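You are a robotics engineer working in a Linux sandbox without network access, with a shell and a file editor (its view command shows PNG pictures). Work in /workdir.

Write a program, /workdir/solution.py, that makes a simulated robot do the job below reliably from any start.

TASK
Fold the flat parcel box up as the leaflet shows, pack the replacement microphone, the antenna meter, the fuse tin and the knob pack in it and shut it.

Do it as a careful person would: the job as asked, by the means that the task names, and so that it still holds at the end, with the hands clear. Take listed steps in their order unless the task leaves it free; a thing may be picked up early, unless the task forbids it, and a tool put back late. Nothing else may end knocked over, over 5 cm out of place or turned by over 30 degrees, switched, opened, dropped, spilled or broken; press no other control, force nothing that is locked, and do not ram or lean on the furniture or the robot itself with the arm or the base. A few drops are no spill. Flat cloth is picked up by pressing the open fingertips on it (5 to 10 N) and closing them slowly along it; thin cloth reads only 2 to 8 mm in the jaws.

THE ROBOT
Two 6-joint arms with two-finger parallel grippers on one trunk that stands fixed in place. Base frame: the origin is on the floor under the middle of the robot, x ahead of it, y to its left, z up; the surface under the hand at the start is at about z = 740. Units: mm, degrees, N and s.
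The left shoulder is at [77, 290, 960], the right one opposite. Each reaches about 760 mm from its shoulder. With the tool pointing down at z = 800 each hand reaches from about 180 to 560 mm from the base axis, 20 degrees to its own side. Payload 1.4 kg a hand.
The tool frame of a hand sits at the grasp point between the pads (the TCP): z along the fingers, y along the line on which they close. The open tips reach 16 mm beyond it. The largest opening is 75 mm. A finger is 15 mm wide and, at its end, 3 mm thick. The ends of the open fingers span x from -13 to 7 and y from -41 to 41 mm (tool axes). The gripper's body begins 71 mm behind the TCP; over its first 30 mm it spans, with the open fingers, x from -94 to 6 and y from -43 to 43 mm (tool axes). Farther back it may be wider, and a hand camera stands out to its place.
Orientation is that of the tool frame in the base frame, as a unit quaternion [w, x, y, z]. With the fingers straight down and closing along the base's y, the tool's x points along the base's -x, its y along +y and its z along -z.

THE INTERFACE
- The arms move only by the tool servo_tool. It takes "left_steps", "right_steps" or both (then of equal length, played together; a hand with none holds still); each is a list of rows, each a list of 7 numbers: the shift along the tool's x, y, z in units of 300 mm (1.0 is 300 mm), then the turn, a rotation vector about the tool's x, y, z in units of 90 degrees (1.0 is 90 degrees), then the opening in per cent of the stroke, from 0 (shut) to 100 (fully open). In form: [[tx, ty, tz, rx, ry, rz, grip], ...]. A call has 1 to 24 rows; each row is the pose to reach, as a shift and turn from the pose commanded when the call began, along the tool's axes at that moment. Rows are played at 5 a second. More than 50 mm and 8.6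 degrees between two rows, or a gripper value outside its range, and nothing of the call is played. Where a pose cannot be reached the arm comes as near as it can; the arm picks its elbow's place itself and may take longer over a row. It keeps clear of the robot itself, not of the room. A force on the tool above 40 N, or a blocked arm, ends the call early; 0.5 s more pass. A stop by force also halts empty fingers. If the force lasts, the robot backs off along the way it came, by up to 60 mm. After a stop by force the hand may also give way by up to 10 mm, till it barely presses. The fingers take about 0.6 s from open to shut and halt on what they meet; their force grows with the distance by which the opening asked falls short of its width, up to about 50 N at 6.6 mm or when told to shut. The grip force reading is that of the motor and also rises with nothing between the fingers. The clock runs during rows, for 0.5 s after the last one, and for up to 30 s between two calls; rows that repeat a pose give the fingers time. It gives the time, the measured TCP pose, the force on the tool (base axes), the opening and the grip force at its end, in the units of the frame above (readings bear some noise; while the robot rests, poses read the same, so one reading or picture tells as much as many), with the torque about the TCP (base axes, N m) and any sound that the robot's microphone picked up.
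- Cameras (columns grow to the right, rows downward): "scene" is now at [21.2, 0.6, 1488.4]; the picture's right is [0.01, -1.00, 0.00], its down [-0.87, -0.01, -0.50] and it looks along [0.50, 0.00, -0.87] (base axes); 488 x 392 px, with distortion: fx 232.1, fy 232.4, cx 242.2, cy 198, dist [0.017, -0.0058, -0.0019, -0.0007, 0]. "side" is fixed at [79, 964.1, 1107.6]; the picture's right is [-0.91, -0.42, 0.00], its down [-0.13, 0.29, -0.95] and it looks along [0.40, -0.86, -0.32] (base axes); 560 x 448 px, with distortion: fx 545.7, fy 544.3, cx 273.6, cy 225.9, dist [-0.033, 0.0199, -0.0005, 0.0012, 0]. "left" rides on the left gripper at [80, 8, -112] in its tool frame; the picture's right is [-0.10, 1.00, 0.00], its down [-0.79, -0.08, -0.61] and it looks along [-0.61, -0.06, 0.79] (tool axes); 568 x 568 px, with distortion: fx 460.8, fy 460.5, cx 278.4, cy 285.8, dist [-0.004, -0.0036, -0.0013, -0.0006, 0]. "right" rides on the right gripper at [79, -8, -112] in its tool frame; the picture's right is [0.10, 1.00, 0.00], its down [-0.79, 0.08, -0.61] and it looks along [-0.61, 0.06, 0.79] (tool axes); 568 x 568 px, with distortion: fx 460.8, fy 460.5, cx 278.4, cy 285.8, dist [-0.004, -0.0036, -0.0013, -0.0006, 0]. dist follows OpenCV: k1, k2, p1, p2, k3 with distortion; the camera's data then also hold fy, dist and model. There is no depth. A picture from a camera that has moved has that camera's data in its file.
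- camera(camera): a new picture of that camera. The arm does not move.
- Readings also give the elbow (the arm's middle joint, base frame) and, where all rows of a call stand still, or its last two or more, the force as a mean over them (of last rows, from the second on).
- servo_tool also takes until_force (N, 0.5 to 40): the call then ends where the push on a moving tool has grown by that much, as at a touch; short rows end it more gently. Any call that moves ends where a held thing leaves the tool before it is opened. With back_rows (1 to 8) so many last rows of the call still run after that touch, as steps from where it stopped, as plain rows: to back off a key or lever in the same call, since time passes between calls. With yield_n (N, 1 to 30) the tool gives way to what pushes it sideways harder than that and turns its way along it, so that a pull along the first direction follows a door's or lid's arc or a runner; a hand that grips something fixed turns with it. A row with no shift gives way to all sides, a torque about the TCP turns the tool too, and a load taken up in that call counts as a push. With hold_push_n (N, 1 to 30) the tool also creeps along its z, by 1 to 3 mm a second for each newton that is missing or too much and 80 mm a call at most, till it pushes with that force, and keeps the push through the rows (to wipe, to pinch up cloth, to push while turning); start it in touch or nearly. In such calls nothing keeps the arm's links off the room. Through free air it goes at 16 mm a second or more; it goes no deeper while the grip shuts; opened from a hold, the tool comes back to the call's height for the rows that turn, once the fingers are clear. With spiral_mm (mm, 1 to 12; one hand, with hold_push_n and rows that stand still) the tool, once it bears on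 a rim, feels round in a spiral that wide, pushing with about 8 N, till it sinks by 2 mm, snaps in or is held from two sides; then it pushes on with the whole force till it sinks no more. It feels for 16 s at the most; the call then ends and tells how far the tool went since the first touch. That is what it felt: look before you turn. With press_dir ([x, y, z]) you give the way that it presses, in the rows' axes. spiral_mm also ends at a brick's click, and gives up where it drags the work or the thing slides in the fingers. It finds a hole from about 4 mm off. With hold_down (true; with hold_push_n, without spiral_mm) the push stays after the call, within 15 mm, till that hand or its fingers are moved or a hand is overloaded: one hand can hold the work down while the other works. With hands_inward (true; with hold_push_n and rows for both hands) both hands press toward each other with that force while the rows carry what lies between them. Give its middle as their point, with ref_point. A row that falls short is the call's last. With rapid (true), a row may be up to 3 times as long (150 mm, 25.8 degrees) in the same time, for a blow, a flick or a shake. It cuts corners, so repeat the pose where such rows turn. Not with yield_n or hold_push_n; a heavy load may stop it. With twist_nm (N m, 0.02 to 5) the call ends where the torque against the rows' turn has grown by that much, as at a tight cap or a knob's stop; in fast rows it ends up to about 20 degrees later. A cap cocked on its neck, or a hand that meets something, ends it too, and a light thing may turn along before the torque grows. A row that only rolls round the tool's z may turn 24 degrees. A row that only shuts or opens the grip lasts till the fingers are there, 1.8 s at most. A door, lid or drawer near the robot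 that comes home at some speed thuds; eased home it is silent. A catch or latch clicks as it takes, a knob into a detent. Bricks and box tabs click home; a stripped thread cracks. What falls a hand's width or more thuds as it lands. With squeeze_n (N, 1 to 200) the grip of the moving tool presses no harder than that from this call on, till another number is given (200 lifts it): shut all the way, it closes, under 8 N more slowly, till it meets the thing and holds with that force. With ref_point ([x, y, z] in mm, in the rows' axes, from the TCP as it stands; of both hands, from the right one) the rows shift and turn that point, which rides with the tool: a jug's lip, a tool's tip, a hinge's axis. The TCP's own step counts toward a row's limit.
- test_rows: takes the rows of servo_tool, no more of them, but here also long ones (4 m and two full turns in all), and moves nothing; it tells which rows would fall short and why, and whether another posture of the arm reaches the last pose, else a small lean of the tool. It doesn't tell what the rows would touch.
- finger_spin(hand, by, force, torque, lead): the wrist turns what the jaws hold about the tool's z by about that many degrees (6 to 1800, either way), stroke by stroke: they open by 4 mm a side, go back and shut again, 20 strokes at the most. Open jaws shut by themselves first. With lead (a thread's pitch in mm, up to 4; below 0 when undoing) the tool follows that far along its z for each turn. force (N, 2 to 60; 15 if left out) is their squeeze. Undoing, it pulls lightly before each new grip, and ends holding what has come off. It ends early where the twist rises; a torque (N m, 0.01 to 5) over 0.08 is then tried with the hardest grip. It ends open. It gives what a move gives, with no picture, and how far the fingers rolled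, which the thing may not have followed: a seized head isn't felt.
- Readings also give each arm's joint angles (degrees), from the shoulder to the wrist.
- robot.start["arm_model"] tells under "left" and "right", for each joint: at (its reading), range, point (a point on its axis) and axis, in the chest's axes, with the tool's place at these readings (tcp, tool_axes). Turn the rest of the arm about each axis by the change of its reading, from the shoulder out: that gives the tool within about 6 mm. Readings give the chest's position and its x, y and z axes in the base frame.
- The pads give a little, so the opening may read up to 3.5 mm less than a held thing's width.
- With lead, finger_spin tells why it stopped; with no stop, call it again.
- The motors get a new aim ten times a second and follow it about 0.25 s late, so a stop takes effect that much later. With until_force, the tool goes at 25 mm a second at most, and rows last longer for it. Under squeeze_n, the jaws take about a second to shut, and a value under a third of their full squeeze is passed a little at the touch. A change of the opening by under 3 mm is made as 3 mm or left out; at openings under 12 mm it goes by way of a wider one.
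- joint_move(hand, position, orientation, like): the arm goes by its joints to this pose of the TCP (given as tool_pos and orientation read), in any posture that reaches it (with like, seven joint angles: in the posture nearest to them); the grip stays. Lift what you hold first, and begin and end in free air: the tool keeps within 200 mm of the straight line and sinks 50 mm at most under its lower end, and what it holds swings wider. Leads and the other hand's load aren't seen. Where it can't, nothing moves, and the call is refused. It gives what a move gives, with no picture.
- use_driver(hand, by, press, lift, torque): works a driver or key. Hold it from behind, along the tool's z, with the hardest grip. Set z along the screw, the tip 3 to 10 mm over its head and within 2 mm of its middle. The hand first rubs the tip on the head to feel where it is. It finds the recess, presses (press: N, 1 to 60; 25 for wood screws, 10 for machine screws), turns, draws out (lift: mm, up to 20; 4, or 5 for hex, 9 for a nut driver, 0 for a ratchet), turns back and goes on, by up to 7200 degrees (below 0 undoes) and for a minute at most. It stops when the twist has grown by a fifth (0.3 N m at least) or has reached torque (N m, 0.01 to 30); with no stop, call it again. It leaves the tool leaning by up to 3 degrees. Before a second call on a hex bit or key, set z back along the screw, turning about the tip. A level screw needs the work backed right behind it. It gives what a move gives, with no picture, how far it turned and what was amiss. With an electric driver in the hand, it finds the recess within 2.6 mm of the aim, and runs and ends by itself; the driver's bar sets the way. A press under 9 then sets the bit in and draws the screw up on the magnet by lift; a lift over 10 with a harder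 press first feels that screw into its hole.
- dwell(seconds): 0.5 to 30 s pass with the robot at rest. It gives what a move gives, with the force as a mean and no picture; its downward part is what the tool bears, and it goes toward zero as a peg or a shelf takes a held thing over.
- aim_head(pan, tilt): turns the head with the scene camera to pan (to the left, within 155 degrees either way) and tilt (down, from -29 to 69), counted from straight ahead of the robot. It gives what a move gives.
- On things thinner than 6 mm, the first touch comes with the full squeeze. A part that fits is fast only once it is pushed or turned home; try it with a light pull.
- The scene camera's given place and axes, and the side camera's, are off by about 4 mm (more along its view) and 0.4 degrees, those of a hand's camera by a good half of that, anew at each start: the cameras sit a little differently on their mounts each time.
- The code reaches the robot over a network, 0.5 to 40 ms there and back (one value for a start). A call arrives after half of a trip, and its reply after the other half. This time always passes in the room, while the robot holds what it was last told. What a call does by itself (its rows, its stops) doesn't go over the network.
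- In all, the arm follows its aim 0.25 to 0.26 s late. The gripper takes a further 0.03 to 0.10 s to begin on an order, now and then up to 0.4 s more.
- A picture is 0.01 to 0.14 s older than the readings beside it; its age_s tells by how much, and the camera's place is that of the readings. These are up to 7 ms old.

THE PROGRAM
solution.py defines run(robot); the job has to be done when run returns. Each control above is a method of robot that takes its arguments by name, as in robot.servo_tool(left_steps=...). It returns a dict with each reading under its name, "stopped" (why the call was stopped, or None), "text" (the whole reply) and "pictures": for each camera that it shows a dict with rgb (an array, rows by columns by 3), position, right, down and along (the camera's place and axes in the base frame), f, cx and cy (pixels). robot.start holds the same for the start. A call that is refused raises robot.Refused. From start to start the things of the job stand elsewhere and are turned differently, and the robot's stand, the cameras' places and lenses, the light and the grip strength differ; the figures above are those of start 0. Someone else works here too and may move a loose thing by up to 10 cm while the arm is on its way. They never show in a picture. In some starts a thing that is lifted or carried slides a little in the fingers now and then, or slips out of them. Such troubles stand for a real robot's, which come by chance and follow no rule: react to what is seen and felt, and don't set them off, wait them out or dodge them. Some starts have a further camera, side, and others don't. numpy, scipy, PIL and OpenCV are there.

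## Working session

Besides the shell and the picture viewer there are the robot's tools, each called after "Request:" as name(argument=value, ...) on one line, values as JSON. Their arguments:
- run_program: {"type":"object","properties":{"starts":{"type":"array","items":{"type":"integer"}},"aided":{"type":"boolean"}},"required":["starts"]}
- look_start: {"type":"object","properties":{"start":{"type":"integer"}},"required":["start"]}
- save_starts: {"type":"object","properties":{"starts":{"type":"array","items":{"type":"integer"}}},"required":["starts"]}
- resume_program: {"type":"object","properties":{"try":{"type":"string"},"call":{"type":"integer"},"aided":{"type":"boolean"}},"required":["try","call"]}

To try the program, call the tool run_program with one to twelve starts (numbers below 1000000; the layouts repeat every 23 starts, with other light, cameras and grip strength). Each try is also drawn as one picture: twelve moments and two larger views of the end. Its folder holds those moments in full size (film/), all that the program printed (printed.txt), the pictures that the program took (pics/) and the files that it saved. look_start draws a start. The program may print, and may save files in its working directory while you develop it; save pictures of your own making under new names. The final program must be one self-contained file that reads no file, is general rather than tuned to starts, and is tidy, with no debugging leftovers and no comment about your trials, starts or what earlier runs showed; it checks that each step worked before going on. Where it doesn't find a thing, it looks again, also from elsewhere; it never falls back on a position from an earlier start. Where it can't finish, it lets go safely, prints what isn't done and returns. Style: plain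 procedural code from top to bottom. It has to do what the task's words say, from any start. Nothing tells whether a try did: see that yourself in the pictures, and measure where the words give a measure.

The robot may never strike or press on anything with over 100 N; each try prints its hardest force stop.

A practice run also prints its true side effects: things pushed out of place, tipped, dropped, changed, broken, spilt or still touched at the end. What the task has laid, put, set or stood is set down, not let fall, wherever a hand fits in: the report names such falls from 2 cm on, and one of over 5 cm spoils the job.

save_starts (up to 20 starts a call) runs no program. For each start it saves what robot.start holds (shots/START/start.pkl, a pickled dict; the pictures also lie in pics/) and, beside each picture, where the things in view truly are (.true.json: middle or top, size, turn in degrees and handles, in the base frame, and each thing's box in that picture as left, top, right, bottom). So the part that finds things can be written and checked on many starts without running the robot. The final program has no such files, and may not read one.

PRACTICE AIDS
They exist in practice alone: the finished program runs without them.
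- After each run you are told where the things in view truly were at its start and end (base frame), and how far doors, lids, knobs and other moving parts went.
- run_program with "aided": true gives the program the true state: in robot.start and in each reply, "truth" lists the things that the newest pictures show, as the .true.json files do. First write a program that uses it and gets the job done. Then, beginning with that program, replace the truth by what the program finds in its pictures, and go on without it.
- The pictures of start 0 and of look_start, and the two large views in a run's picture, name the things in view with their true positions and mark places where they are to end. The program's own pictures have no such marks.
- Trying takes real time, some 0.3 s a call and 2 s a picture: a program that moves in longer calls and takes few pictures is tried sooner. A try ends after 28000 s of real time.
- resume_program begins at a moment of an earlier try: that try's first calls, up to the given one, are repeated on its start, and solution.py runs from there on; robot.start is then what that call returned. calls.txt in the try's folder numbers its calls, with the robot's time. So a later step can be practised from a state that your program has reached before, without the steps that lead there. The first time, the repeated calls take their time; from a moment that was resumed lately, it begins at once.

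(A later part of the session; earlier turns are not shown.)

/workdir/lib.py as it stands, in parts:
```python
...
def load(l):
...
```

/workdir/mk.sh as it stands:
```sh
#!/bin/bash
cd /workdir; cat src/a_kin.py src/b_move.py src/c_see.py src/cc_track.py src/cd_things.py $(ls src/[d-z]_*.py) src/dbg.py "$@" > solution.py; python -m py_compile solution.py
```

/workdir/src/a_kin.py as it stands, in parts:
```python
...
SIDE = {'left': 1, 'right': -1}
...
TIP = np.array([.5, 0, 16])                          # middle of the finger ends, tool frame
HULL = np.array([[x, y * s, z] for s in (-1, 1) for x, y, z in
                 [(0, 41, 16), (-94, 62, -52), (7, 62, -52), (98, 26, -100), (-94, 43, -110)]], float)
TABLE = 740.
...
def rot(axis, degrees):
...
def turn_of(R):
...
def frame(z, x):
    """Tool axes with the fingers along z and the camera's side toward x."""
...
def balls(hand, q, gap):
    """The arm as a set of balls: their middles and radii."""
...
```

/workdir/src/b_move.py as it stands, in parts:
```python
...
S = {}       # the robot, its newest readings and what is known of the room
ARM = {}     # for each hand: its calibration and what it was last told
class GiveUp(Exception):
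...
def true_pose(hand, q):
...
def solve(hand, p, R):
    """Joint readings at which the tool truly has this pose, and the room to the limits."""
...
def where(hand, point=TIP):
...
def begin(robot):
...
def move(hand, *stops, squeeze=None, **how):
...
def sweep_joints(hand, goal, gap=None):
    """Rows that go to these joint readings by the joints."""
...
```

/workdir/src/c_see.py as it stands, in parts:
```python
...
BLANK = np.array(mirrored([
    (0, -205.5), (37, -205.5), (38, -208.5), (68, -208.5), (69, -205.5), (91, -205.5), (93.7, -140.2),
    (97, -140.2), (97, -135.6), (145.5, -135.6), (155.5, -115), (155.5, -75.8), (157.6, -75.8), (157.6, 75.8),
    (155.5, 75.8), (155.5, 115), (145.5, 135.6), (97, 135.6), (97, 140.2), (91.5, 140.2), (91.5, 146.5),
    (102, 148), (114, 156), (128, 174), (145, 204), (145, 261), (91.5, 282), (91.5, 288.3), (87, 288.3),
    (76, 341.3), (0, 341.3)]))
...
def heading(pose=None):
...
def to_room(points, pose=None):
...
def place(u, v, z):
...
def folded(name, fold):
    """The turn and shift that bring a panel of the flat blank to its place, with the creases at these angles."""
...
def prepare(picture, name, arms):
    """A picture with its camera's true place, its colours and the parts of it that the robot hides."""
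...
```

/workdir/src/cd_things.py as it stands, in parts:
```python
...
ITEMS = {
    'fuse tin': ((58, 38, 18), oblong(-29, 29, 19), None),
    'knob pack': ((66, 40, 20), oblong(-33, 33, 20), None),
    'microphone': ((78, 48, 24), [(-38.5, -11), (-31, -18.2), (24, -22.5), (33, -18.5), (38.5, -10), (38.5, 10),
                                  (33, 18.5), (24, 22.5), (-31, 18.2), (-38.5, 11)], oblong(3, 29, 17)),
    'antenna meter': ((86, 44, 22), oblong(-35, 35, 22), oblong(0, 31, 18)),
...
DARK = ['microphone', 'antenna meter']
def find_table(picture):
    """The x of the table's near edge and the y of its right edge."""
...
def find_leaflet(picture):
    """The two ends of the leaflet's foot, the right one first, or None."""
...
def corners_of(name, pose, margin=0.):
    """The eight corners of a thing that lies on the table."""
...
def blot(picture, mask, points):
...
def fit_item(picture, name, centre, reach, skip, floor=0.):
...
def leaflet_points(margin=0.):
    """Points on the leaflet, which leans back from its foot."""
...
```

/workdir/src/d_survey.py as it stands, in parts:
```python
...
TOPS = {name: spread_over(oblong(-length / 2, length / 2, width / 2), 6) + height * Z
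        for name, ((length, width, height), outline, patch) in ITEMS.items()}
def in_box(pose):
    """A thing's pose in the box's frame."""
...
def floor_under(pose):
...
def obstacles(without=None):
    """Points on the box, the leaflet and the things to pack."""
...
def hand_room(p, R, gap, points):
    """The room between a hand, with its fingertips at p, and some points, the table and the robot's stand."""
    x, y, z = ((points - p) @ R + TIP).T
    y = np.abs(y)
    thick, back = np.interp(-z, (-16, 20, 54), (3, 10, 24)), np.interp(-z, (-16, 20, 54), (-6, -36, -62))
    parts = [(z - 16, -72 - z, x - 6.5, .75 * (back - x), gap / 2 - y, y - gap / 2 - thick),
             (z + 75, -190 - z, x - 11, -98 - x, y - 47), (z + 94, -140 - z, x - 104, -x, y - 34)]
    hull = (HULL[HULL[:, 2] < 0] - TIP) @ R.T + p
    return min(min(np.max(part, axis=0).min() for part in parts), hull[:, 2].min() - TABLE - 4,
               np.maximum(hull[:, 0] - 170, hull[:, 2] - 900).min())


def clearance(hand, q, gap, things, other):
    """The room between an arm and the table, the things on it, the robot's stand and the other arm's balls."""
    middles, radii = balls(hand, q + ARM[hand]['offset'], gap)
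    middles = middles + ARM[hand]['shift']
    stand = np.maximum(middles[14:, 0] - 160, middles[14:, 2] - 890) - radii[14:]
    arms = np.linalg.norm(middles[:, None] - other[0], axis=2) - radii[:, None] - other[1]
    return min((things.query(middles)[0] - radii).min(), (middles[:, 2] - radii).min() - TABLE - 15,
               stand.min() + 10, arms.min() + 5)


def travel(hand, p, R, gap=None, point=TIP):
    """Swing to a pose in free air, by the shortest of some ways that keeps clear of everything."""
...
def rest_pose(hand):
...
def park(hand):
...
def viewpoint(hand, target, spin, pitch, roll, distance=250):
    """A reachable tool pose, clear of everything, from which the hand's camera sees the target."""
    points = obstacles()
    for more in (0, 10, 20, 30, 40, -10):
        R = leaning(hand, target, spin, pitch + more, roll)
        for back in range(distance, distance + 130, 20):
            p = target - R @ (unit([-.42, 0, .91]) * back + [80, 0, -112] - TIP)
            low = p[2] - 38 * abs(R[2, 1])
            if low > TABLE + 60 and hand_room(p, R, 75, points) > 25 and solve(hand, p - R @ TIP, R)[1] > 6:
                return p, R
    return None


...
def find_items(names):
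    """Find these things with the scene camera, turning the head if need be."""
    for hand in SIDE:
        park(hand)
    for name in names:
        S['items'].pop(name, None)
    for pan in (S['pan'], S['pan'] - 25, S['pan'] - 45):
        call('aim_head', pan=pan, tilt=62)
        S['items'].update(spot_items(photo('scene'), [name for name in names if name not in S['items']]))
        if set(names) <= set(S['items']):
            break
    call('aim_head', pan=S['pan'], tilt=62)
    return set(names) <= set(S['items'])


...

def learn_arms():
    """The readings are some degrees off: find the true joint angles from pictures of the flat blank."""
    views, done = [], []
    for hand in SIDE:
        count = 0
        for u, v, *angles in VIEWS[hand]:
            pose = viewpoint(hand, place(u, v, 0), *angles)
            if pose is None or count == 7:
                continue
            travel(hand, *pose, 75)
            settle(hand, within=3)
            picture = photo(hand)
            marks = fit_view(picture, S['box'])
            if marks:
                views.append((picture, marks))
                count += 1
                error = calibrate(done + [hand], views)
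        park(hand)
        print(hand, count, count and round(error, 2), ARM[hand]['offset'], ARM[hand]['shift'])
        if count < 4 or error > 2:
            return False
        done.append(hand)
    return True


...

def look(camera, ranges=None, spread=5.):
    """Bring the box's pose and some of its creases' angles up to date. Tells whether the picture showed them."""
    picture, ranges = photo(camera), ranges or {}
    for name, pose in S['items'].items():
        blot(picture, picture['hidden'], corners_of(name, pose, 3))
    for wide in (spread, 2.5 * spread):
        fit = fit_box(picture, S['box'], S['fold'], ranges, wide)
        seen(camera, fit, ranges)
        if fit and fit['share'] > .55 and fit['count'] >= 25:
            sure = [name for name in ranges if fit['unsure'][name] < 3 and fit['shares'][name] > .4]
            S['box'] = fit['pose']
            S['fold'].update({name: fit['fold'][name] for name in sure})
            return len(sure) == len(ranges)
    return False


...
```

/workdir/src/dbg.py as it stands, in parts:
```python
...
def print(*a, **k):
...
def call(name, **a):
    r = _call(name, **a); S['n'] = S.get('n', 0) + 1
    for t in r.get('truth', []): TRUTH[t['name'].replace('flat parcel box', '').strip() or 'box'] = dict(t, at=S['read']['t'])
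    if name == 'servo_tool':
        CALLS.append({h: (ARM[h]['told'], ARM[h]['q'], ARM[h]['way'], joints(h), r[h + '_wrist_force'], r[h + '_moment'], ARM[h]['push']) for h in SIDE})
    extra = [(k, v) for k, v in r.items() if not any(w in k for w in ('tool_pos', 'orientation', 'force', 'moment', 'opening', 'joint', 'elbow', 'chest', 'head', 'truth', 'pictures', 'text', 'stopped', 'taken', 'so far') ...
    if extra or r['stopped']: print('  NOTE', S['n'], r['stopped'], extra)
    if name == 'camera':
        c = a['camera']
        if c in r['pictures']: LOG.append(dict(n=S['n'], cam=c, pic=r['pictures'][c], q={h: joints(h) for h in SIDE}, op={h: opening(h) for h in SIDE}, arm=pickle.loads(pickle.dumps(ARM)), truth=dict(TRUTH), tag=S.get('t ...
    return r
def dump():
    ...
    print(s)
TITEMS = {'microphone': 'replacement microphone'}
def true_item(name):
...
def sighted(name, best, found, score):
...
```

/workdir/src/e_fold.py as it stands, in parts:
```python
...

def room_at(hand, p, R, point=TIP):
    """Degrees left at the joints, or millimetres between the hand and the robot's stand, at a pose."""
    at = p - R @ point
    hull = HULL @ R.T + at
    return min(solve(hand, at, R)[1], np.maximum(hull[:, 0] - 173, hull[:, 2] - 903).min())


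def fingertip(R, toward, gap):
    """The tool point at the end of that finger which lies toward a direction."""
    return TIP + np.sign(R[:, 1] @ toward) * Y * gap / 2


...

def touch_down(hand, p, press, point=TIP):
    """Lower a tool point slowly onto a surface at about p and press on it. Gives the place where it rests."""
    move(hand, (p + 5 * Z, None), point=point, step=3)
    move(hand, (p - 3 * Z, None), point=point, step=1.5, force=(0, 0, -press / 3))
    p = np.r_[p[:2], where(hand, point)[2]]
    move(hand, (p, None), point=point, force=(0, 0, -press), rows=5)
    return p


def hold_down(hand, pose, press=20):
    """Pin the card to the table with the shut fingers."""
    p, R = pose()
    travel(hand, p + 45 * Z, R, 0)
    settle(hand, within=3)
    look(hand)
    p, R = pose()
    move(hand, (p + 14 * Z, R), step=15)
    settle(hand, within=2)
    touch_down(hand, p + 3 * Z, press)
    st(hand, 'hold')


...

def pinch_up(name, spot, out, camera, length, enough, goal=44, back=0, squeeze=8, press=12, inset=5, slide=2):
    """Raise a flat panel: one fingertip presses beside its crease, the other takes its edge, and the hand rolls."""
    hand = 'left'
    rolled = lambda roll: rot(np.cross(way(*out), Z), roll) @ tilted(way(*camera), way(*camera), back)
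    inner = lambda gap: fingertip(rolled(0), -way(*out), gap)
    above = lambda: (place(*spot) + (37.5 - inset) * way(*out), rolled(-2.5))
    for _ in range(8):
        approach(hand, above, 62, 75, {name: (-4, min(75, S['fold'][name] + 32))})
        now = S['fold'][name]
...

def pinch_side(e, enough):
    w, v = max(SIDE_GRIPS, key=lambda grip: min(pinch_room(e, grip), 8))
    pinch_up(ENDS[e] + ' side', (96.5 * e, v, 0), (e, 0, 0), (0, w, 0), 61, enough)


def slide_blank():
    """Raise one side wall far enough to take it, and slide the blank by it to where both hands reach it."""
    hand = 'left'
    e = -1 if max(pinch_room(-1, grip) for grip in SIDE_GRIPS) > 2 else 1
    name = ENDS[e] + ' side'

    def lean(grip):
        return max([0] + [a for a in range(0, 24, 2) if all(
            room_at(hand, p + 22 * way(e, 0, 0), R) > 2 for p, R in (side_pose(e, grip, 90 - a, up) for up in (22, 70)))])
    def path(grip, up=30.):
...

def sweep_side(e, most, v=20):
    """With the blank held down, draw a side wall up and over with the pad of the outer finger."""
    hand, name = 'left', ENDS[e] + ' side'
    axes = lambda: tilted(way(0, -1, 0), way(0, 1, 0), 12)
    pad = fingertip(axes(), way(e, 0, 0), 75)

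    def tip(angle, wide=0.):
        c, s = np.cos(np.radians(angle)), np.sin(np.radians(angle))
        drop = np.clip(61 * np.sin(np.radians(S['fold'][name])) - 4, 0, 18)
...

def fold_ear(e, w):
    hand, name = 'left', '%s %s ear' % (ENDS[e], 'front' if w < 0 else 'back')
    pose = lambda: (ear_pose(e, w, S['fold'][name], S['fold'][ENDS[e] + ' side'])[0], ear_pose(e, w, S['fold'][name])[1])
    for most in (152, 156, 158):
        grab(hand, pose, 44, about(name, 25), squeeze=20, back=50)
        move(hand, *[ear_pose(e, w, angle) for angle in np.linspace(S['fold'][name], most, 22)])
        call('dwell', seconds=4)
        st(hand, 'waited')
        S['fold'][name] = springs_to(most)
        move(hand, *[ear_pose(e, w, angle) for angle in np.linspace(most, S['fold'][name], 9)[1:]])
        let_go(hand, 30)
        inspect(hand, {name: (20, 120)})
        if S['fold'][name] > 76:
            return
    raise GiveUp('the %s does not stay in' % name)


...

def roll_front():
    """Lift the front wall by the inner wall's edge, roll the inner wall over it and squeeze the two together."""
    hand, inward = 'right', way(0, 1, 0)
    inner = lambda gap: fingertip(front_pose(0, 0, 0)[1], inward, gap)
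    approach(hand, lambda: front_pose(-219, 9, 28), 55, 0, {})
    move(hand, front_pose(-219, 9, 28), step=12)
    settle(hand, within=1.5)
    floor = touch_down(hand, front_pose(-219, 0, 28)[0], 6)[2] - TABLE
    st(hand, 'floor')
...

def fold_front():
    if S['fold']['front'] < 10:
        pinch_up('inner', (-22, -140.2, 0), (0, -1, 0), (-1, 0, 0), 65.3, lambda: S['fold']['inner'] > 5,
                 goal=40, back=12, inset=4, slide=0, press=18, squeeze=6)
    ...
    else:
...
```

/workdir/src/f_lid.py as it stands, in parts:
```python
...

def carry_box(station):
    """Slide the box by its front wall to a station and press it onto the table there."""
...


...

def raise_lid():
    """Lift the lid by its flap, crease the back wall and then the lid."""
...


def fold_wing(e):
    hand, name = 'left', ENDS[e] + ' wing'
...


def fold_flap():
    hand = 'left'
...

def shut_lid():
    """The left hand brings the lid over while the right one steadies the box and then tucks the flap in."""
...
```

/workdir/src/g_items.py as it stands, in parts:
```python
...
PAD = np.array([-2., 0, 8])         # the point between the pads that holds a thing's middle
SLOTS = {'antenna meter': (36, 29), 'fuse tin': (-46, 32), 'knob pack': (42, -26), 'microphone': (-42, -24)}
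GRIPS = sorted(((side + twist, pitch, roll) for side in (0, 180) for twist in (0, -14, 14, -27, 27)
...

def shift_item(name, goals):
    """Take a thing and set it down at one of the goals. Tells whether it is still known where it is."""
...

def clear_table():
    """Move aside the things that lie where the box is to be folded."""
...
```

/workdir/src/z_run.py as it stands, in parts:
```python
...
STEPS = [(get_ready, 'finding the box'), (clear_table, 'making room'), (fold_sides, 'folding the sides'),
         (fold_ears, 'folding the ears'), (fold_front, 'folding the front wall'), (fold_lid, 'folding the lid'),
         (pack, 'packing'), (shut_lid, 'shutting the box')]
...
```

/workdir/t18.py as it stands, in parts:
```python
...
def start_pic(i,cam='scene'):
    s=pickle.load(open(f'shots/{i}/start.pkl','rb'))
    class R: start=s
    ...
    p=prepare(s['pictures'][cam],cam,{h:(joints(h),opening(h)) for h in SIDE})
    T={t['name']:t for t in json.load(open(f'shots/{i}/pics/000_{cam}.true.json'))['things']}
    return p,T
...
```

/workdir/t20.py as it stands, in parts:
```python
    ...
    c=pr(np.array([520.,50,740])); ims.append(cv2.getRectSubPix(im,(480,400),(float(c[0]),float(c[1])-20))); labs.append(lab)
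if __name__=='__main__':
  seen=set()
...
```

```bash
cd /workdir && cat > dry.py <<'EOF'
from lib import *
import inspect as _insp, builtins, traceback, os
TN={'replacement microphone':'microphone','antenna meter':'antenna meter','fuse tin':'fuse tin','knob pack':'knob pack'}
def layout(i):
    f='v/lay%d.pkl'%i
    if os.path.exists(f): return pickle.load(open(f,'rb'))
    s=pickle.load(open(f'shots/{i}/start.pkl','rb'))
    class R: start=s
    begin(R)
    p=prepare(s['pictures']['scene'],'scene',{h:(joints(h),opening(h)) for h in SIDE})
    T={}
    for cam in ('side','left','right','scene'):
        if os.path.exists(f'shots/{i}/pics/000_{cam}.true.json'): T.update({t['name']:t for t in json.load(open(f'shots/{i}/pics/000_{cam}.true.json'))['things']})
    b=T['flat parcel box']; S['box']=np.r_[b['centre'][:2],b['yaw']]
    L=T['box leaflet']; a=rot(Z,L['yaw']); 
    s.pop('pictures')
    d=dict(start=s,box=S['box'],table=find_table(p),L=L,items={n:np.r_[T[k]['centre'][:2],T[k]['yaw']+90] for k,n in TN.items()},seen=find_leaflet(p))
    pickle.dump(d,open(f,'wb')); return d
STAT={}; VERB=[0]
def names(): return [f.function for f in _insp.stack(0)]
def stack():
    f=sys._getframe(); out=[]
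    while f: out.append(f.f_code.co_name); f=f.f_back
    return out
TOP=('learn_arms','clear_table','slide_blank','pinch_side','sweep_side','hold_down','fold_ear','pinch_up','roll_front','carry_box','raise_lid','fold_wing','fold_flap','pack','shut_lid','fold_front','park')
def tag():
    s=stack(); t=[n for n in s if n in TOP]
    return (t[-1] if t and t[-1] in ('slide_blank','raise_lid','clear_table','pack') else t[0] if t else 'other')+('.t' if 'travel' in s else '')
def note(key,v):
    d=STAT.setdefault(tag(),{}); d[key]=min(d.get(key,999),v)
class Fake:
    class Refused(Exception): pass
    def __init__(s,start): s.start=start; s.t=0; s.n=0
    def servo_tool(s,**a):
        s.t+=.5+.2*max(len(v) for k,v in a.items() if 'steps' in k); s.n+=1
        return dict(stopped=None,t=s.t,heard='click, click' if 'touch_down' in stack() else '')
    def dwell(s,seconds): s.t+=seconds; return dict(stopped=None,t=s.t)
    def aim_head(s,**a): return {}
OP={'left':75.,'right':75.}
_motors=motors
def motors(h): return ARM[h]['q'] if 'q' in ARM.get(h,{}) and S.get('dry') else _motors(h)
def joints(h): return motors(h)
def opening(h): return OP[h]
_play=play; _nearest=nearest
def nearest(hand,p,R,point):
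    S['eased']=0; r=solve(hand,p-R@point,R)[1]
    try: return _nearest(hand,p,R,point)
    finally:
        if 'inspect' not in stack(): note('joint',r); note('-eased',-S['eased'])
def play(plans,**o):
    st_=stack()
    for h,rows in plans.items():
        g=rows[-1][1]*.75
        if g>0: OP[h]=g
        elif OP[h]>0 and not S.get('held'+h):
            fr=sys._getframe()
            while fr and fr.f_code.co_name not in ('grab','shift_item','pinch_up','roll_front'): fr=fr.f_back
            if fr is None or 'travel' in st_: OP[h]=0.
            elif fr.f_code.co_name=='pinch_up': OP[h]=fr.f_locals['width']
            elif fr.f_code.co_name=='roll_front': OP[h]=9. if 'lean' in fr.f_locals and 'angle' in fr.f_locals and fr.f_locals['angle']>150 else 0.
            else: OP[h]=fr.f_locals['width']
        S['held'+h]=g==0
        if S.get('leaflet') is not None:
            pts=leaflet_points(); its=[to_room(TOPS[n]+floor_under(q)*Z,q) for n,q in S['items'].items()]
            for row in rows[::2]+rows[-1:]:
                p,R=true_pose(h,row[2]); p=p+R@TIP
                m,r=balls(h,row[2],OP[h]); note('leaf',(cKDTree(pts).query(m)[0]-r).min())
                hull=(HULL[HULL[:,2]<0]-TIP)@R.T+p; note('table',hull[:,2].min()-TABLE); note('stand',np.maximum(m[14:,0]-160,m[14:,2]-890).__sub__(r[14:]).min())
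                if its and 'shift_item' not in st_: note('items',hand_room(p,R,OP[h],np.vstack(its)) if hull[:,2].min()<TABLE+80 or p[2]<TABLE+60 else 60)
                if 'travel' in st_ and S.get('deep'): note('box',(cKDTree(obstacles()).query(m)[0]-r).min())
    S['room']=999
    try: return _play(plans,**o)
    finally: note('arms',S['room'])
def st(h,t='',point=TIP):
    if VERB[0]: print(t,h,heading().T@(where(h,point)-place(0,0,0)),ARM[h]['q'].round(),OP[h])
def look(camera,ranges=None,spread=5):
    S['robot'].t+=3
    if 'inner' in (ranges or {}) and S['fold']['inner']>5: S['fold']['inner']=7
    if 'flap' in (ranges or {}) and 'fold_flap' in stack() and S['fold']['flap']>50: S['fold'].update(back=25,lid=33,flap=55)
    return True
def settle(hand,point=TIP,within=1): S['robot'].t+=2
def sight(name,reach=35): return True
def photo(n): return {'hidden':0}
def match_item(picture,name,c,*a): return c,1.
def find_items(names):
    for h in SIDE: park(h)
    for n in names: S['items'].setdefault(n,LAY['items'][n])
    return True
def survey():
    play({hand: sweep_joints(hand, nearest(hand, *rest_pose(hand), TIP), 75) for hand in SIDE})
    L=LAY['L']; a=rot(Z,L['yaw']); c=np.array(L['centre'],float)
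    d=a[:,0] if a[0,0]>.7 else -a[:,0] if a[0,0]<-.7 else a[:,1] if a[0,1]>.7 else -a[:,1]
    f=c-d*(c[2]-TABLE)/np.tan(np.radians(55)); s=np.cross(Z,d)
    S.update(box=LAY['box'].copy(),table=LAY['table'],leaflet=np.array([(f-210*s)[:2],(f+210*s)[:2]]),pan=15)
def start_dry(i):
    global LAY
    S.clear(); ARM.clear(); LAY=layout(i); S.clear(); ARM.clear(); STAT.clear(); OP.update(left=75.,right=75.)
    begin(Fake(LAY['start'])); S['dry']=1
LIM={'joint':3,'-eased':-.1,'leaf':25,'table':20,'stand':8,'items':8,'arms':22,'box':8}
def report(lim=LIM):
    return ' | '.join(t+' '+' '.join('%s=%d'%(k,v) for k,v in d.items() if v<lim[k]) for t,d in STAT.items() if any(v<lim[k] for k,v in d.items()))
def snap(): return pickle.dumps(({k:v for k,v in S.items()},ARM,OP))
def back(s):
    a,b,c=pickle.loads(s); S.clear(); S.update(a); ARM.update(b); OP.update(c); STAT.clear()
def dry(i,steps=None,quiet=True):
    start_dry(i); t=time.time(); msg=''
    try:
        for f in steps or [f for f,_ in STEPS]: f()
    except GiveUp as e: msg='GIVEUP %s in %s'%(e,[x.name for x in traceback.extract_tb(e.__traceback__)][1:6])
    builtins.print(i,'t=%d calls=%d cpu=%d'%(S['robot'].t,S['robot'].n,time.time()-t),msg,report())
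if __name__=='__main__':
    for i in map(int,sys.argv[1:]): dry(i)
EOF
time python dry.py 7; python - <<'EOF'
from dry import *
for i in range(23):
    start_dry(i); survey(); print(i,S['leaflet'].round().ravel(), None if LAY['seen'] is None else LAY['seen'].round().ravel(), np.round(LAY['table']))
EOF
```

```text
Traceback (most recent call last):
  File "/workdir/dry.py", line 112, in <module>
    for i in map(int,sys.argv[1:]): dry(i)
                                    ~~~^^^
  File "/workdir/dry.py", line 106, in dry
    start_dry(i); t=time.time(); msg=''
    ~~~~~~~~~^^^
  File "/workdir/dry.py", line 97, in start_dry
    S.clear(); ARM.clear(); LAY=layout(i); S.clear(); ARM.clear(); STAT.clear(); OP.update(left=75.,right=75.)
                                ~~~~~~^^^
  File "/workdir/dry.py", line 15, in layout
    L=T['box leaflet']; a=rot(Z,L['yaw']);
      ~^^^^^^^^^^^^^^^
KeyError: 'box leaflet'

real	0m0.741s
user	0m0.717s
sys	0m0.095s
Traceback (most recent call last):
  File "<stdin>", line 3, in <module>
  File "/workdir/dry.py", line 97, in start_dry
    S.clear(); ARM.clear(); LAY=layout(i); S.clear(); ARM.clear(); STAT.clear(); OP.update(left=75.,right=75.)
                                ~~~~~~^^^
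  File "/workdir/dry.py", line 15, in layout
    L=T['box leaflet']; a=rot(Z,L['yaw']);
      ~^^^^^^^^^^^^^^^
KeyError: 'box leaflet'
```

```bash
cd /workdir && python - <<'EOF'
s=open('dry.py').read()
s=s.replace("    L=T['box leaflet']; a=rot(Z,L['yaw']); \n","    L=T.get('box leaflet')\n")
open('dry.py','w').write(s)
EOF
python - <<'EOF'
from dry import *
for i in range(23):
    L=layout(i); print(i,L['L'] and (L['L']['centre'],L['L'].get('yaw')), None if L['seen'] is None else L['seen'].round().ravel(), np.round(L['table']), L['box'])
EOF
```

```text
0 None [717. 695. 704. 719.] [ 252. -252.] [438. 183.  30.]
1 None [611. 635. 632. 740.] [ 256. -367.] [451. 212.   4.]
2 None [596. 632. 596. 797.] [ 301. -196.] [496. 167.   7.]
3 None [695.  53. 686. 284.] [ 262. -269.] [463. 265.  30.]
4 None [710. 710. 692. 752.] [ 212. -264.] [407. 180. -13.]
5 None [ 940. -202.  949.  254.] [ 261. -378.] [450. 123.   3.]
6 None [598. 767. 585. 797.] [ 213. -206.] [345. 142.  35.]
7 None [577. 755. 571. 797.] [ 206. -224.] [440. 136.   7.]
8 None [692.  56. 727. 347.] [ 311. -226.] [482. 272.   7.]
9 None [ 954. -178.  926.  410.] [ 191. -291.] [395.  96.   1.]
10 None [541. 689. 497. 797.] [ 255. -249.] [393. 198.  11.]
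11 None [558.   8. 575. 209.] [ 197. -140.] [356. 226.   2.]
12 None [658. 605. 704. 698.] [ 208. -324.] [361. 144.   7.]
13 None [675. 206. 682. 419.] [ 261. -174.] [429. 348.  17.]
14 None [726. 140. 708. 284.] [ 302. -186.] [488. 291.  19.]
15 None [695. -85. 721. 233.] [ 300. -275.] [435. 202.  20.]
16 None [637. 683. 690. 797.] [ 252. -399.] [411. 192. -37.]
17 None [699.  56. 698. 290.] [ 260. -226.] [407. 230. -30.]
18 None [713. 131. 693. 422.] [ 301. -177.] [472. 345. -17.]
19 None [553. 608. 523. 695.] [ 196. -289.] [337. 122.  -5.]
20 None [777. 704. 757. 740.] [ 311. -237.] [494. 261. -17.]
21 None [776. 143. 745. 290.] [ 210. -227.] [363. 289.  24.]
22 None [697. 209. 721. 410.] [ 293. -225.] [443. 285.   8.]
```

```bash
cd /workdir && python - <<'EOF'
s=open('dry.py').read()
a=s.index("    L=LAY['L']; a=rot"); b=s.index("def start_dry")
s=s[:a]+'''    S['box']=LAY['box'].copy(); x=to_room(np.c_[BLANK,0*BLANK[:,0]])[:,0].max()+25
    S.update(table=LAY['table'],leaflet=LAY.get('leaflet',np.array([[x,S['box'][1]-130],[x,S['box'][1]+290]])),pan=15)
'''+s[b:]
open('dry.py','w').write(s)
EOF
time python dry.py 7 19
```

```text
Traceback (most recent call last):
  File "/workdir/dry.py", line 110, in <module>
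    for i in map(int,sys.argv[1:]): dry(i)
                                    ~~~^^^
  File "/workdir/dry.py", line 106, in dry
    for f in steps or [f for f,_ in STEPS]: f()
                                            ~^^
  File "<string>", line 2005, in get_ready
  File "<string>", line 1194, in survey
  File "<string>", line 1127, in find_blank
  File "<string>", line 449, in photo
  File "<string>", line 113, in call
AttributeError: 'Fake' object has no attribute 'camera'

real	0m0.672s
user	0m0.801s
sys	0m0.067s
```

```bash
cd /workdir && sed -i '1s/.*/exec(open("\/workdir\/lib.py").read())/' dry.py && sed -i 's/^def names().*$//' dry.py && time python dry.py 7 19
```

```text
   in hand [0. 0. 0.] 1.0
   in hand [0. 0. 0.] 1.0
   in hand [0. 0. 0.] 1.0
   in hand [0. 0. 0.] 1.0
   in hand [0. 0. 0.] 1.0
7 t=1042 calls=381 cpu=10  other items=3 | slide_blank joint=2 | hold_down items=3 | roll_front arms=19 | raise_lid.t stand=5 | raise_lid arms=14 | fold_wing stand=6 | pack.t stand=0 | pack joint=1 stand=-1 | shut_lid table=13
   in hand [0. 0. 0.] 1.0
   in hand [0. 0. 0.] 1.0
   in hand [0. 0. 0.] 1.0
   in hand [0. 0. 0.] 1.0
19 t=1032 calls=374 cpu=9  slide_blank.t joint=0 -eased=0 | slide_blank leaf=13 | sweep_side leaf=12 | roll_front arms=19 | raise_lid.t stand=5 | raise_lid arms=14 | fold_wing stand=6 | pack joint=1 | shut_lid table=13
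real	0m20.600s
user	0m20.727s
sys	0m0.064s
```

```bash
cd /workdir && sed -i 's/^STAT={}; VERB=\[0\]/STAT={}; VERB=[0]\ndef print(*a):\n    if VERB[0] or "travel" in str(a[0]): builtins.print(*a)/' dry.py && (python dry.py 0 1 2 3 4 5 6 8 9 10 11 > v/d1.txt 2>&1 & python dry.py 12 13 14 15 16 17 18 20 21 22 > v/d2.txt 2>&1; wait); cat v/d1.txt v/d2.txt | sed 's/| roll_front arms=19 | raise_lid.t stand=5 | raise_lid arms=14 | fold_wing stand=6//; s/| shut_lid table=13//'
```

```text
0 t=1107 calls=411 cpu=11  other items=4 | hold_down items=4  | pack joint=-21 -eased=-9 
1 t=1063 calls=393 cpu=10  other items=5 | hold_down items=5 | roll_front items=5 arms=19 | raise_lid.t stand=5 | raise_lid arms=14 | fold_wing stand=6 | pack.t stand=0 | pack joint=1 stand=5 
2 t=1027 calls=373 cpu=9  other items=6 | slide_blank.t joint=2 | slide_blank joint=1 -eased=0 | hold_down items=6  | pack joint=1 stand=0 
3 t=1105 calls=411 cpu=11  other items=4 | clear_table stand=4 | hold_down items=4 | roll_front items=2 arms=19 | raise_lid.t stand=5 | raise_lid arms=14 | fold_wing stand=6 | pack joint=-10 -eased=-2 
4 t=998 calls=361 cpu=9  other items=3 | hold_down items=3  | pack.t stand=-13 | pack joint=1 stand=-10 
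5 t=1075 calls=394 cpu=10  other items=5 | slide_blank joint=2 | hold_down items=5  | pack joint=1 
6 t=1155 calls=435 cpu=12  other items=3 | slide_blank items=0 | pinch_up leaf=4 | hold_down items=3 | sweep_side leaf=8  | pack joint=1 leaf=2 
8 t=1060 calls=390 cpu=9  other items=7 | slide_blank joint=2 | hold_down items=7  | pack joint=1 stand=0 
9 t=1220 calls=482 cpu=19 GIVEUP not all the things are packed in ['pack'] other items=5 | slide_blank items=4 | pinch_up leaf=17 | hold_down items=5 | sweep_side leaf=20  | pack joint=1 table=13
10 t=1012 calls=364 cpu=8  slide_blank items=2  | pack joint=1 
11 t=32 calls=16 cpu=0 GIVEUP there is no way to take the knob pack in ['clear_table', 'shift_item'] 
12 t=1030 calls=372 cpu=9  other items=3 | slide_blank.t joint=0 -eased=0 | slide_blank leaf=20 | hold_down items=3  | pack joint=1 
13 t=32 calls=16 cpu=1 GIVEUP there is no way to take the fuse tin in ['clear_table', 'shift_item'] 
14 t=856 calls=289 cpu=7 GIVEUP there is no way to take the antenna meter in ['pack', 'shift_item'] other items=3 | slide_blank joint=1 -eased=0 | hold_down items=3 | roll_front items=5 arms=19 | raise_lid.t stand=5 | raise_lid arms=14 | fold_wing stand=6
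15 t=1070 calls=395 cpu=10  other items=3 | clear_table joint=-10 -eased=-3 leaf=21 | hold_down items=3  | pack joint=1 
16 t=1032 calls=377 cpu=10  other items=4 | hold_down items=4  | pack joint=1 
17 t=1064 calls=394 cpu=11  other items=5 | hold_down items=5 | roll_front items=5 arms=19 | raise_lid.t stand=5 | raise_lid arms=14 | fold_wing stand=6 | pack.t stand=3 | pack joint=-18 -eased=-6 
18 t=62 calls=31 cpu=1 GIVEUP there is no way to take the microphone in ['clear_table', 'shift_item'] 
20 t=1092 calls=405 cpu=11  clear_table joint=1 | slide_blank joint=1 -eased=0  | pack joint=-26 -eased=-10 
21 t=1100 calls=409 cpu=11  other items=3 | slide_blank items=0 | pinch_up leaf=13 | hold_down items=3 | sweep_side leaf=17 | roll_front items=7 arms=19 | raise_lid.t stand=5 | raise_lid arms=14 | fold_wing stand=6 | pack.t stand=-13 | pack joint=1 stand=-12 
22 t=920 calls=318 cpu=8 GIVEUP there is no way to take the knob pack in ['pack', 'shift_item'] other items=3 | hold_down items=3 | roll_front items=7 arms=19 | raise_lid.t stand=5 | raise_lid arms=14 | fold_wing stand=6 | pack joint=1
```

```bash
cd /workdir && python - <<'EOF'
s=open('src/d_survey.py').read()
s=s.replace('''    return min(min(np.max(part, axis=0).min() for part in parts), hull[:, 2].min() - TABLE - 4,
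               np.maximum(hull[:, 0] - 170, hull[:, 2] - 900).min())
''','''    return min(min(np.max(part, axis=0).min() for part in parts), hull[:, 2].min() - TABLE - 4)


def stand_room(middles, radii):
    """The room between the balls of a wrist and hand and the robot's own stand."""
    beyond = np.maximum(middles[14:, [0, 2]] - [160, 890], 0)
    return (np.linalg.norm(beyond, axis=1) - radii[14:]).min()


def room_at(hand, p, R, point=TIP):
    """Degrees left at the joints, or millimetres between the arm and the robot's stand, at a pose."""
    q, room = solve(hand, p - R @ point, R)
    return room if room < -10 else min(room, stand_room(*balls(hand, q + ARM[hand]['offset'], 75)))
''')
s=s.replace('''    """The room between a hand, with its fingertips at p, and some points, the table and the robot's stand."""''','''    """The room between a hand, with its fingertips at p, and some points or the table."""''')
s=s.replace('''    stand = np.maximum(middles[14:, 0] - 160, middles[14:, 2] - 890) - radii[14:]
''','').replace("stand.min() + 10","stand_room(middles, radii) + 15")
s=s.replace("solve(hand, p - R @ TIP, R)[1] > 6:","room_at(hand, p, R) > 6:")
s=s.replace('''    for name in names:
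        S['items'].pop(name, None)
''','''    before = {name: S['items'].pop(name) for name in names if name in S['items']}
''').replace('''    call('aim_head', pan=S['pan'], tilt=62)
    return set''','''    S['items'].update({name: pose for name, pose in before.items()
                       if name in S['items'] and np.linalg.norm((S['items'][name] - pose)[:2]) < 14})
    call('aim_head', pan=S['pan'], tilt=62)
    return set''')
s=s.replace('''def look(camera, ranges=None, spread=5.):''','''def look(camera, ranges=None, spread=5., picture=None):''').replace("picture, ranges = photo(camera), ranges or {}","picture, ranges = picture or photo(camera), ranges or {}")
s=s.replace("        blot(picture, picture['hidden'], corners_of(name, pose, 3))\n","        blot(picture, picture['hidden'], corners_of(name, pose, 3))\n")
open('src/d_survey.py','w').write(s)
s=open('src/e_fold.py').read()
a=s.index('def room_at'); b=s.index('def fingertip')
open('src/e_fold.py','w').write(s[:a]+s[b:])
s=open('dry.py').read()
s=s.replace("np.maximum(m[14:,0]-160,m[14:,2]-890).__sub__(r[14:]).min()","stand_room(m,r)").replace("def sight(name,reach=35)","def sight(hand,name,reach=35,picture=None)").replace("def look(camera,ranges=None,spread=5):","def look(camera,ranges=None,spread=5,picture=None):").replace("def photo(n): return {'hidden':0}","def photo(n): return {'hidden':np.zeros(1)}\ndef blot(*a): pass").replace("'stand':8","'stand':3")
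open('dry.py','w').write(s)
EOF
cat > src/g_items.py <<'EOF'


# ---------------------------------------------------------------- handling the things

PAD = np.array([-2., 0, 8])         # the point between the pads that holds a thing's middle
SLOTS = {'antenna meter': (36, 30), 'fuse tin': (-46, 32), 'knob pack': (42, -25), 'microphone': (-42, -23)}
GRIPS = sorted(((side + twist, pitch, roll) for side in (0, 180) for twist in (0, -14, 14, -27, 27)
                for pitch in (0, 8, 16, 22, 28, 34, 40, 45, -10, -20, -28) for roll in (0, -6, 6, -12, 12)),
               key=lambda grip: abs((grip[0] + 90) % 180 - 90) / 2 + abs(grip[1] - 8) / 4 + abs(grip[2]))


def grip_pose(name, pose, spin, pitch, roll=0):
    """The fingertips' place and the tool's axes for holding a thing that lies at this pose."""
    R = rot(Z, pose[2] + spin) @ rot(X, roll) @ rot(Y, pitch) @ frame(-Z, X)
    height = max(ITEMS[name][0][2] / 2 + 2, 11 + 28 * np.sin(np.radians(abs(roll))))
    return to_room((floor_under(pose) + height) * Z, pose) + R @ (TIP - PAD), R


def aloft(p, R, inside):
    """Where a held thing is carried: clear of the other things or, to go in or out of the box, of its walls."""
    return p + 45 * Z - inside * 42 * R[:, 2] / -R[2, 2]


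def workable(hand, name, pose, grip, gap, points, room):
    """Whether a hand gets to a thing at this pose with this grip, and away again."""
    p, R = grip_pose(name, pose, *grip)
    stops = (p, p + 87 * Z) if floor_under(pose) else (p, p - 65 * R[:, 2], aloft(p, R, False), aloft(p, R, True))
    return all(room_at(hand, at, R) > 4 for at in stops) and hand_room(p, R, gap, points) > room


def plan_move(name, goals, hands=('right', 'left')):
    """A hand and its grip on a thing as it lies, and the first of the goals at which it can set it down."""
    pose, points, width = S['items'][name], obstacles(name), ITEMS[name][0][1]
    for hand in hands:
        tried = set()
        for spin, pitch, roll in GRIPS:
            gap = width + 9 if floor_under(pose) else 75 if spin % 180 or roll else width + 24
            if (spin // 90 in (1, 2), pitch) in tried or not workable(
                    hand, name, pose, (spin, pitch, roll), gap, points, -3 if floor_under(pose) else 3):
                continue
            tried.add((spin // 90 in (1, 2), pitch))
            for goal in goals:
                spare, room = (5, -3) if floor_under(goal) else (18, 6)
                if workable(hand, name, goal, (round(spin / 180) * 180, pitch), width + spare, points, room):
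                    return hand, (spin, pitch, roll), gap, goal
    return None


def sight(hand, name, reach=35, picture=None):
    """Find a thing in a hand's picture, near where it is thought to be."""
    picture, pose = picture or photo(hand), S['items'][name]
    names = [other for other in DARK if other not in S['packed']] if name in DARK and not floor_under(pose) else []
    fits = {other: fit_item(picture, other, pose, reach, picture['hidden'], floor_under(pose)) for other in {name, *names}}
    best = max(fits, key=lambda other: fits[other][1] + .05 * (other == name))
    found, score = fits[best]
    sighted(name, best, found, score)
    if score < (.5 if name in DARK else .6):
        return False
    S['items'][name], S['items'][best] = S['items'][best], found
    return best == name


def shift_item(name, goals):
    """Take a thing and set it down at one of the goals. Tells whether it is still known where it is."""
    width, hover, hands = ITEMS[name][0][1], None, ('right', 'left')
    for _ in range(5):
        choice = plan_move(name, goals, hands)
        if choice is None:
            return hover is not None
        hand, grip, gap, goal = choice
        p, R = grip_pose(name, S['items'][name], *grip)
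        if hover and hand == hands[0] and np.linalg.norm(p - hover[0]) < 14 and np.linalg.norm(turn_of(R @ hover[1].T)) < 16:
            break
        hover, hands = (p, R), (hand, *set(SIDE) - {hand})
        park(hands[1])
        travel(hand, p + 87 * Z if floor_under(S['items'][name]) else p - 65 * R[:, 2], R, gap)
        settle(hand, within=3)
        if not sight(hand, name):
            return False
    else:
        return True
    move(hand, (p + 60 * Z if floor_under(S['items'][name]) else p - 35 * R[:, 2], R), gap=gap, step=20)
    settle(hand, within=2)
    move(hand, (p, R), step=8, rest=1)
    st(hand, 'around %s %s' % (name, grip))
    held = np.linalg.norm(where(hand) - p) < 8
    if held:
        move(hand, (None, None), gap=0, squeeze=25, rest=4)
        st(hand, 'took')
        held = width - 10 < opening(hand) < width + 6 and carry_item(hand, name, grip, goal)
    if held:
        move(hand, (where(hand), None))
    move(hand, (None, None), gap=min(75, max(opening(hand), width - 4) + (9 if held and floor_under(goal) else 18)), rest=2)
    p, R = true_pose(hand, ARM[hand]['q'])
    p = p + R @ TIP
    move(hand, (p + 30 * Z, R), step=8)
    move(hand, (p + 87 * Z if floor_under(goal) and held else p + 30 * Z - 45 * R[:, 2], R), step=20)
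    move(hand, (None, None), gap=75)
    settle(hand, within=3)
    picture = photo(hand)
    found = sight(hand, name, 30, picture)
    if found and floor_under(goal):
        look(hand, picture=picture)
    return found


def carry_item(hand, name, grip, goal):
    """Lift a held thing, bring it to its goal and set it down. Tells whether it stayed in the fingers."""
    start, inside = S['items'][name], floor_under(goal) > 0
    kept = lambda: opening(hand) > ITEMS[name][0][1] - 10
    p, R = grip_pose(name, start, *grip)
    move(hand, (p + 10 * Z, R), step=5, rest=2)
    if kept():
        R = grip_pose(name, start, *grip[:2])[1]
        stops = [p + 87 * Z] if floor_under(start) else [aloft(p, R, False), aloft(p, R, inside)]
        move(hand, *[(stop, R) for stop in stops], step=15)
    if not kept():
        return False
    pose = lambda goal: grip_pose(name, goal, round(grip[0] / 180) * 180, grip[1])
    p, R = pose(goal)
    play({hand: sweep_joints(hand, nearest(hand, p + (87 if inside else 45) * Z, R, TIP))})
    settle(hand, within=2)
    st(hand, 'over')
    S['items'][name] = goal
    if not kept():
        return False
    picture, shift = photo(hand), where(hand) - p
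    expected = goal + np.r_[shift[:2], 0]
    found, score = max((match_item(picture, name, expected, 22, goal[2] + flip + np.arange(-20, 21, 2), picture['hidden'],
                                   floor_under(goal) + shift[2]) for flip in ((0, 180) if name in DARK else (0,))), key=lambda fit: fit[1])
    off = np.r_[(found - expected)[:2], (found[2] - goal[2] + 90) % 180 - 90] * (score > (.42 if name in DARK else .55))
    print('   in hand', off, round(score, 2))
    if inside:
        slot = in_box(goal)
        blot(picture, picture['hidden'], corners_of(name, expected + off, 5) + shift[2] * Z)
        look(hand, picture=picture)
        goal = S['items'][name] = np.r_[place(*slot[:2], 0)[:2], S['box'][2] + slot[2]]
    p, R = pose(goal - [0, 0, off[2] * inside])
    p = p - np.r_[off[:2], 0]
    move(hand, (p + (72 if inside else 32) * Z, R), step=15)
    settle(hand, within=1.5)
    move(hand, (p + 12 * Z, R), step=10)
    move(hand, (p - 2 * Z, R), step=3, rest=1)
    st(hand, 'down')
    return kept()


def way_room(name, pose):
    """How far a thing lies from where the box, and the fingers that fold it, will have to go."""
    stations = [S['box'] + (S['work'] - S['box']) * share for share in np.linspace(0, 1, 6)]
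    shapes = [to_room(np.c_[BLANK, np.zeros(len(BLANK))], pose)[:, :2] for pose in stations] + [[(345, -56), (410, -56)]]
    hull = cv2.convexHull(np.vstack(shapes).astype(np.float32))
    corners = corners_of(name, pose)[:4, :2]
    rim = np.vstack([np.linspace(a, b, 4, endpoint=False) for a, b in zip(corners, np.roll(corners, 1, 0))])
    return -max(cv2.pointPolygonTest(hull, tuple(point), True) for point in rim)


def free_spots(name):
    """Poses on the table at which a thing may wait: out of the way, apart from the others and easy to pack from."""
    near, right = S['table']
    others = [to_room(TOPS[other], pose) for other, pose in S['items'].items() if other != name]
    others = cKDTree(np.vstack(others + [leaflet_points()])[:, :2])
    spots = []
    for x in np.arange(max(near + 35, 270), 620, 15):
        for y in np.arange(20, max(right + 25, -330), -12):
            reach = np.hypot(x - 60, y + 300)
            for yaw in (0, 30, 60, 90, -30) if reach < 470 else (0, 30) if reach < 570 else ():
                pose = np.array([x, y, yaw], float)
                room = others.query(to_room(TOPS[name][::3], pose)[:, :2])[0].min()
                if room > 16 and (corners_of(name, pose)[:, :2] > [near - 4, right - 4]).all() and way_room(name, pose) > 20:
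                    cost = abs(reach - 400) / 12 + abs(yaw) / 10 + np.hypot(*(pose - S['items'][name])[:2]) / 25
                    spots.append((cost - min(room, 36) - min(x - near, y - right, 50) / 2, pose))
    spots = [pose for cost, pose in sorted(spots, key=lambda spot: spot[0])]
    return [pose + [0, 0, flip] for pose in spots[:12] + spots[12::6][:20] for flip in (0, 180)]


def find_loose():
    """Find the things that are not packed yet: on the table, else in the box."""
    names = [name for name in ITEMS if name not in S['packed']]
    if find_items(names):
        return
    for name in set(names) - set(S['items']):
        S['items'][name] = S['box'].copy()
        pose = viewpoint('right', place(0, 0, 0), 0, 20, 0, 270)
        if not (pose and travel('right', *pose, 75) and sight('right', name, 75)):
            raise GiveUp('the %s was not found' % name)


def move_aside(name):
    spots = free_spots(name)
    return plan_move(name, spots) is not None and (shift_item(name, spots) or find_loose() or True)


def clear_table():
    """Move aside the things that lie where the box is to be folded."""
    for _ in range(10):
        find_loose()
        names = sorted((name for name in ITEMS if way_room(name, S['items'][name]) < 14),
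                       key=lambda name: S['items'][name][1])
        if not names:
            return
        if not any([move_aside(name) for name in names]):
            break
    raise GiveUp('there is no room to fold the box')


def lies_packed(name):
    """Whether a thing lies in the box, clear of where the lid's wings and flap will go."""
    corners = (corners_of(name, S['items'][name]) - place(0, 0, 0)) @ heading()
    return (np.abs(corners[:, 0]) < 88).all() and (np.abs(corners[:, 1] - 4) < 66).all()


def pack():
    find_loose()
    for _ in range(16):
        loose = [name for name in SLOTS if name not in S['packed']]
        if not loose:
            return
        slots = {name: [np.r_[place(*SLOTS[name], 0)[:2], S['box'][2] + flip] for flip in (0, 180)] for name in loose}
        name = next((name for name in loose if plan_move(name, slots[name], ('right',))), None)
        if name is None:
            if not any(move_aside(name) for name in loose):
                break
        elif not shift_item(name, slots[name]):
            find_loose()
        elif lies_packed(name):
            S['packed'].add(name)
    raise GiveUp('not all the things could be packed')
EOF
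cat > dall.sh <<'EOF'
#!/bin/bash
cd /workdir; (python dry.py 0 1 2 3 4 5 6 7 8 9 10 11 > v/d1.txt 2>&1 & python dry.py 12 13 14 15 16 17 18 19 20 21 22 > v/d2.txt 2>&1; wait); cat v/d1.txt v/d2.txt
EOF
chmod +x dall.sh; sed -i "s/'items':8,'arms':22/'items':1,'arms':13/; s/'table':20/'table':12/; s/'joint':3/'joint':0/" dry.py; ./dall.sh
```

```text
0 t=1076 calls=382 cpu=7  pack joint=-21 -eased=-9
1 t=1071 calls=380 cpu=8  pack joint=-10 -eased=0
2 t=1057 calls=375 cpu=7  slide_blank -eased=0
3 t=1105 calls=398 cpu=8  pack joint=-10 -eased=-3
4 t=1027 calls=362 cpu=7  
5 t=1111 calls=396 cpu=7  
6 t=1128 calls=408 cpu=8  slide_blank stand=0 | pinch_up leaf=4 | sweep_side leaf=8 | pack leaf=2
7 t=1074 calls=382 cpu=7  
8 t=1054 calls=374 cpu=7  
9 t=1071 calls=380 cpu=8  slide_blank.t stand=0 | slide_blank stand=2 | pinch_up leaf=17 | sweep_side leaf=20
10 t=1043 calls=365 cpu=6  slide_blank.t stand=0 | slide_blank stand=2
11 t=69 calls=32 cpu=1 GIVEUP there is no room to fold the box in ['clear_table'] 
12 t=1098 calls=389 cpu=7  pinch_up leaf=-2 | sweep_side leaf=3
13 t=43 calls=19 cpu=1 GIVEUP there is no room to fold the box in ['clear_table'] 
14 t=1003 calls=350 cpu=9 GIVEUP not all the things could be packed in ['pack'] slide_blank -eased=0 | pack joint=-10 -eased=-2
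15 t=1102 calls=396 cpu=8  clear_table joint=-7 -eased=0 leaf=17
16 t=1067 calls=379 cpu=8  
17 t=1097 calls=395 cpu=8  pack joint=-14 -eased=-5
18 t=1007 calls=349 cpu=7 GIVEUP not all the things could be packed in ['pack'] slide_blank -eased=0
19 t=1058 calls=374 cpu=7  slide_blank.t -eased=0 | slide_blank leaf=13 | sweep_side leaf=12
20 t=1087 calls=390 cpu=8  slide_blank -eased=0 | pack joint=-26 -eased=-10
21 t=1106 calls=397 cpu=8  slide_blank stand=-2 | pinch_up leaf=13 | sweep_side leaf=17
22 t=1126 calls=408 cpu=9  pack joint=-10 -eased=-2
```

```bash
cd /workdir && python - <<'EOF'
s=open('src/g_items.py').read()
s=s.replace("        R = grip_pose(name, start, *grip[:2])[1]\n","")
open('src/g_items.py','w').write(s)
EOF
python dry.py 0 20; ./mk.sh
```

```text
0 t=1076 calls=382 cpu=7  
20 t=1088 calls=390 cpu=7  slide_blank -eased=0
```

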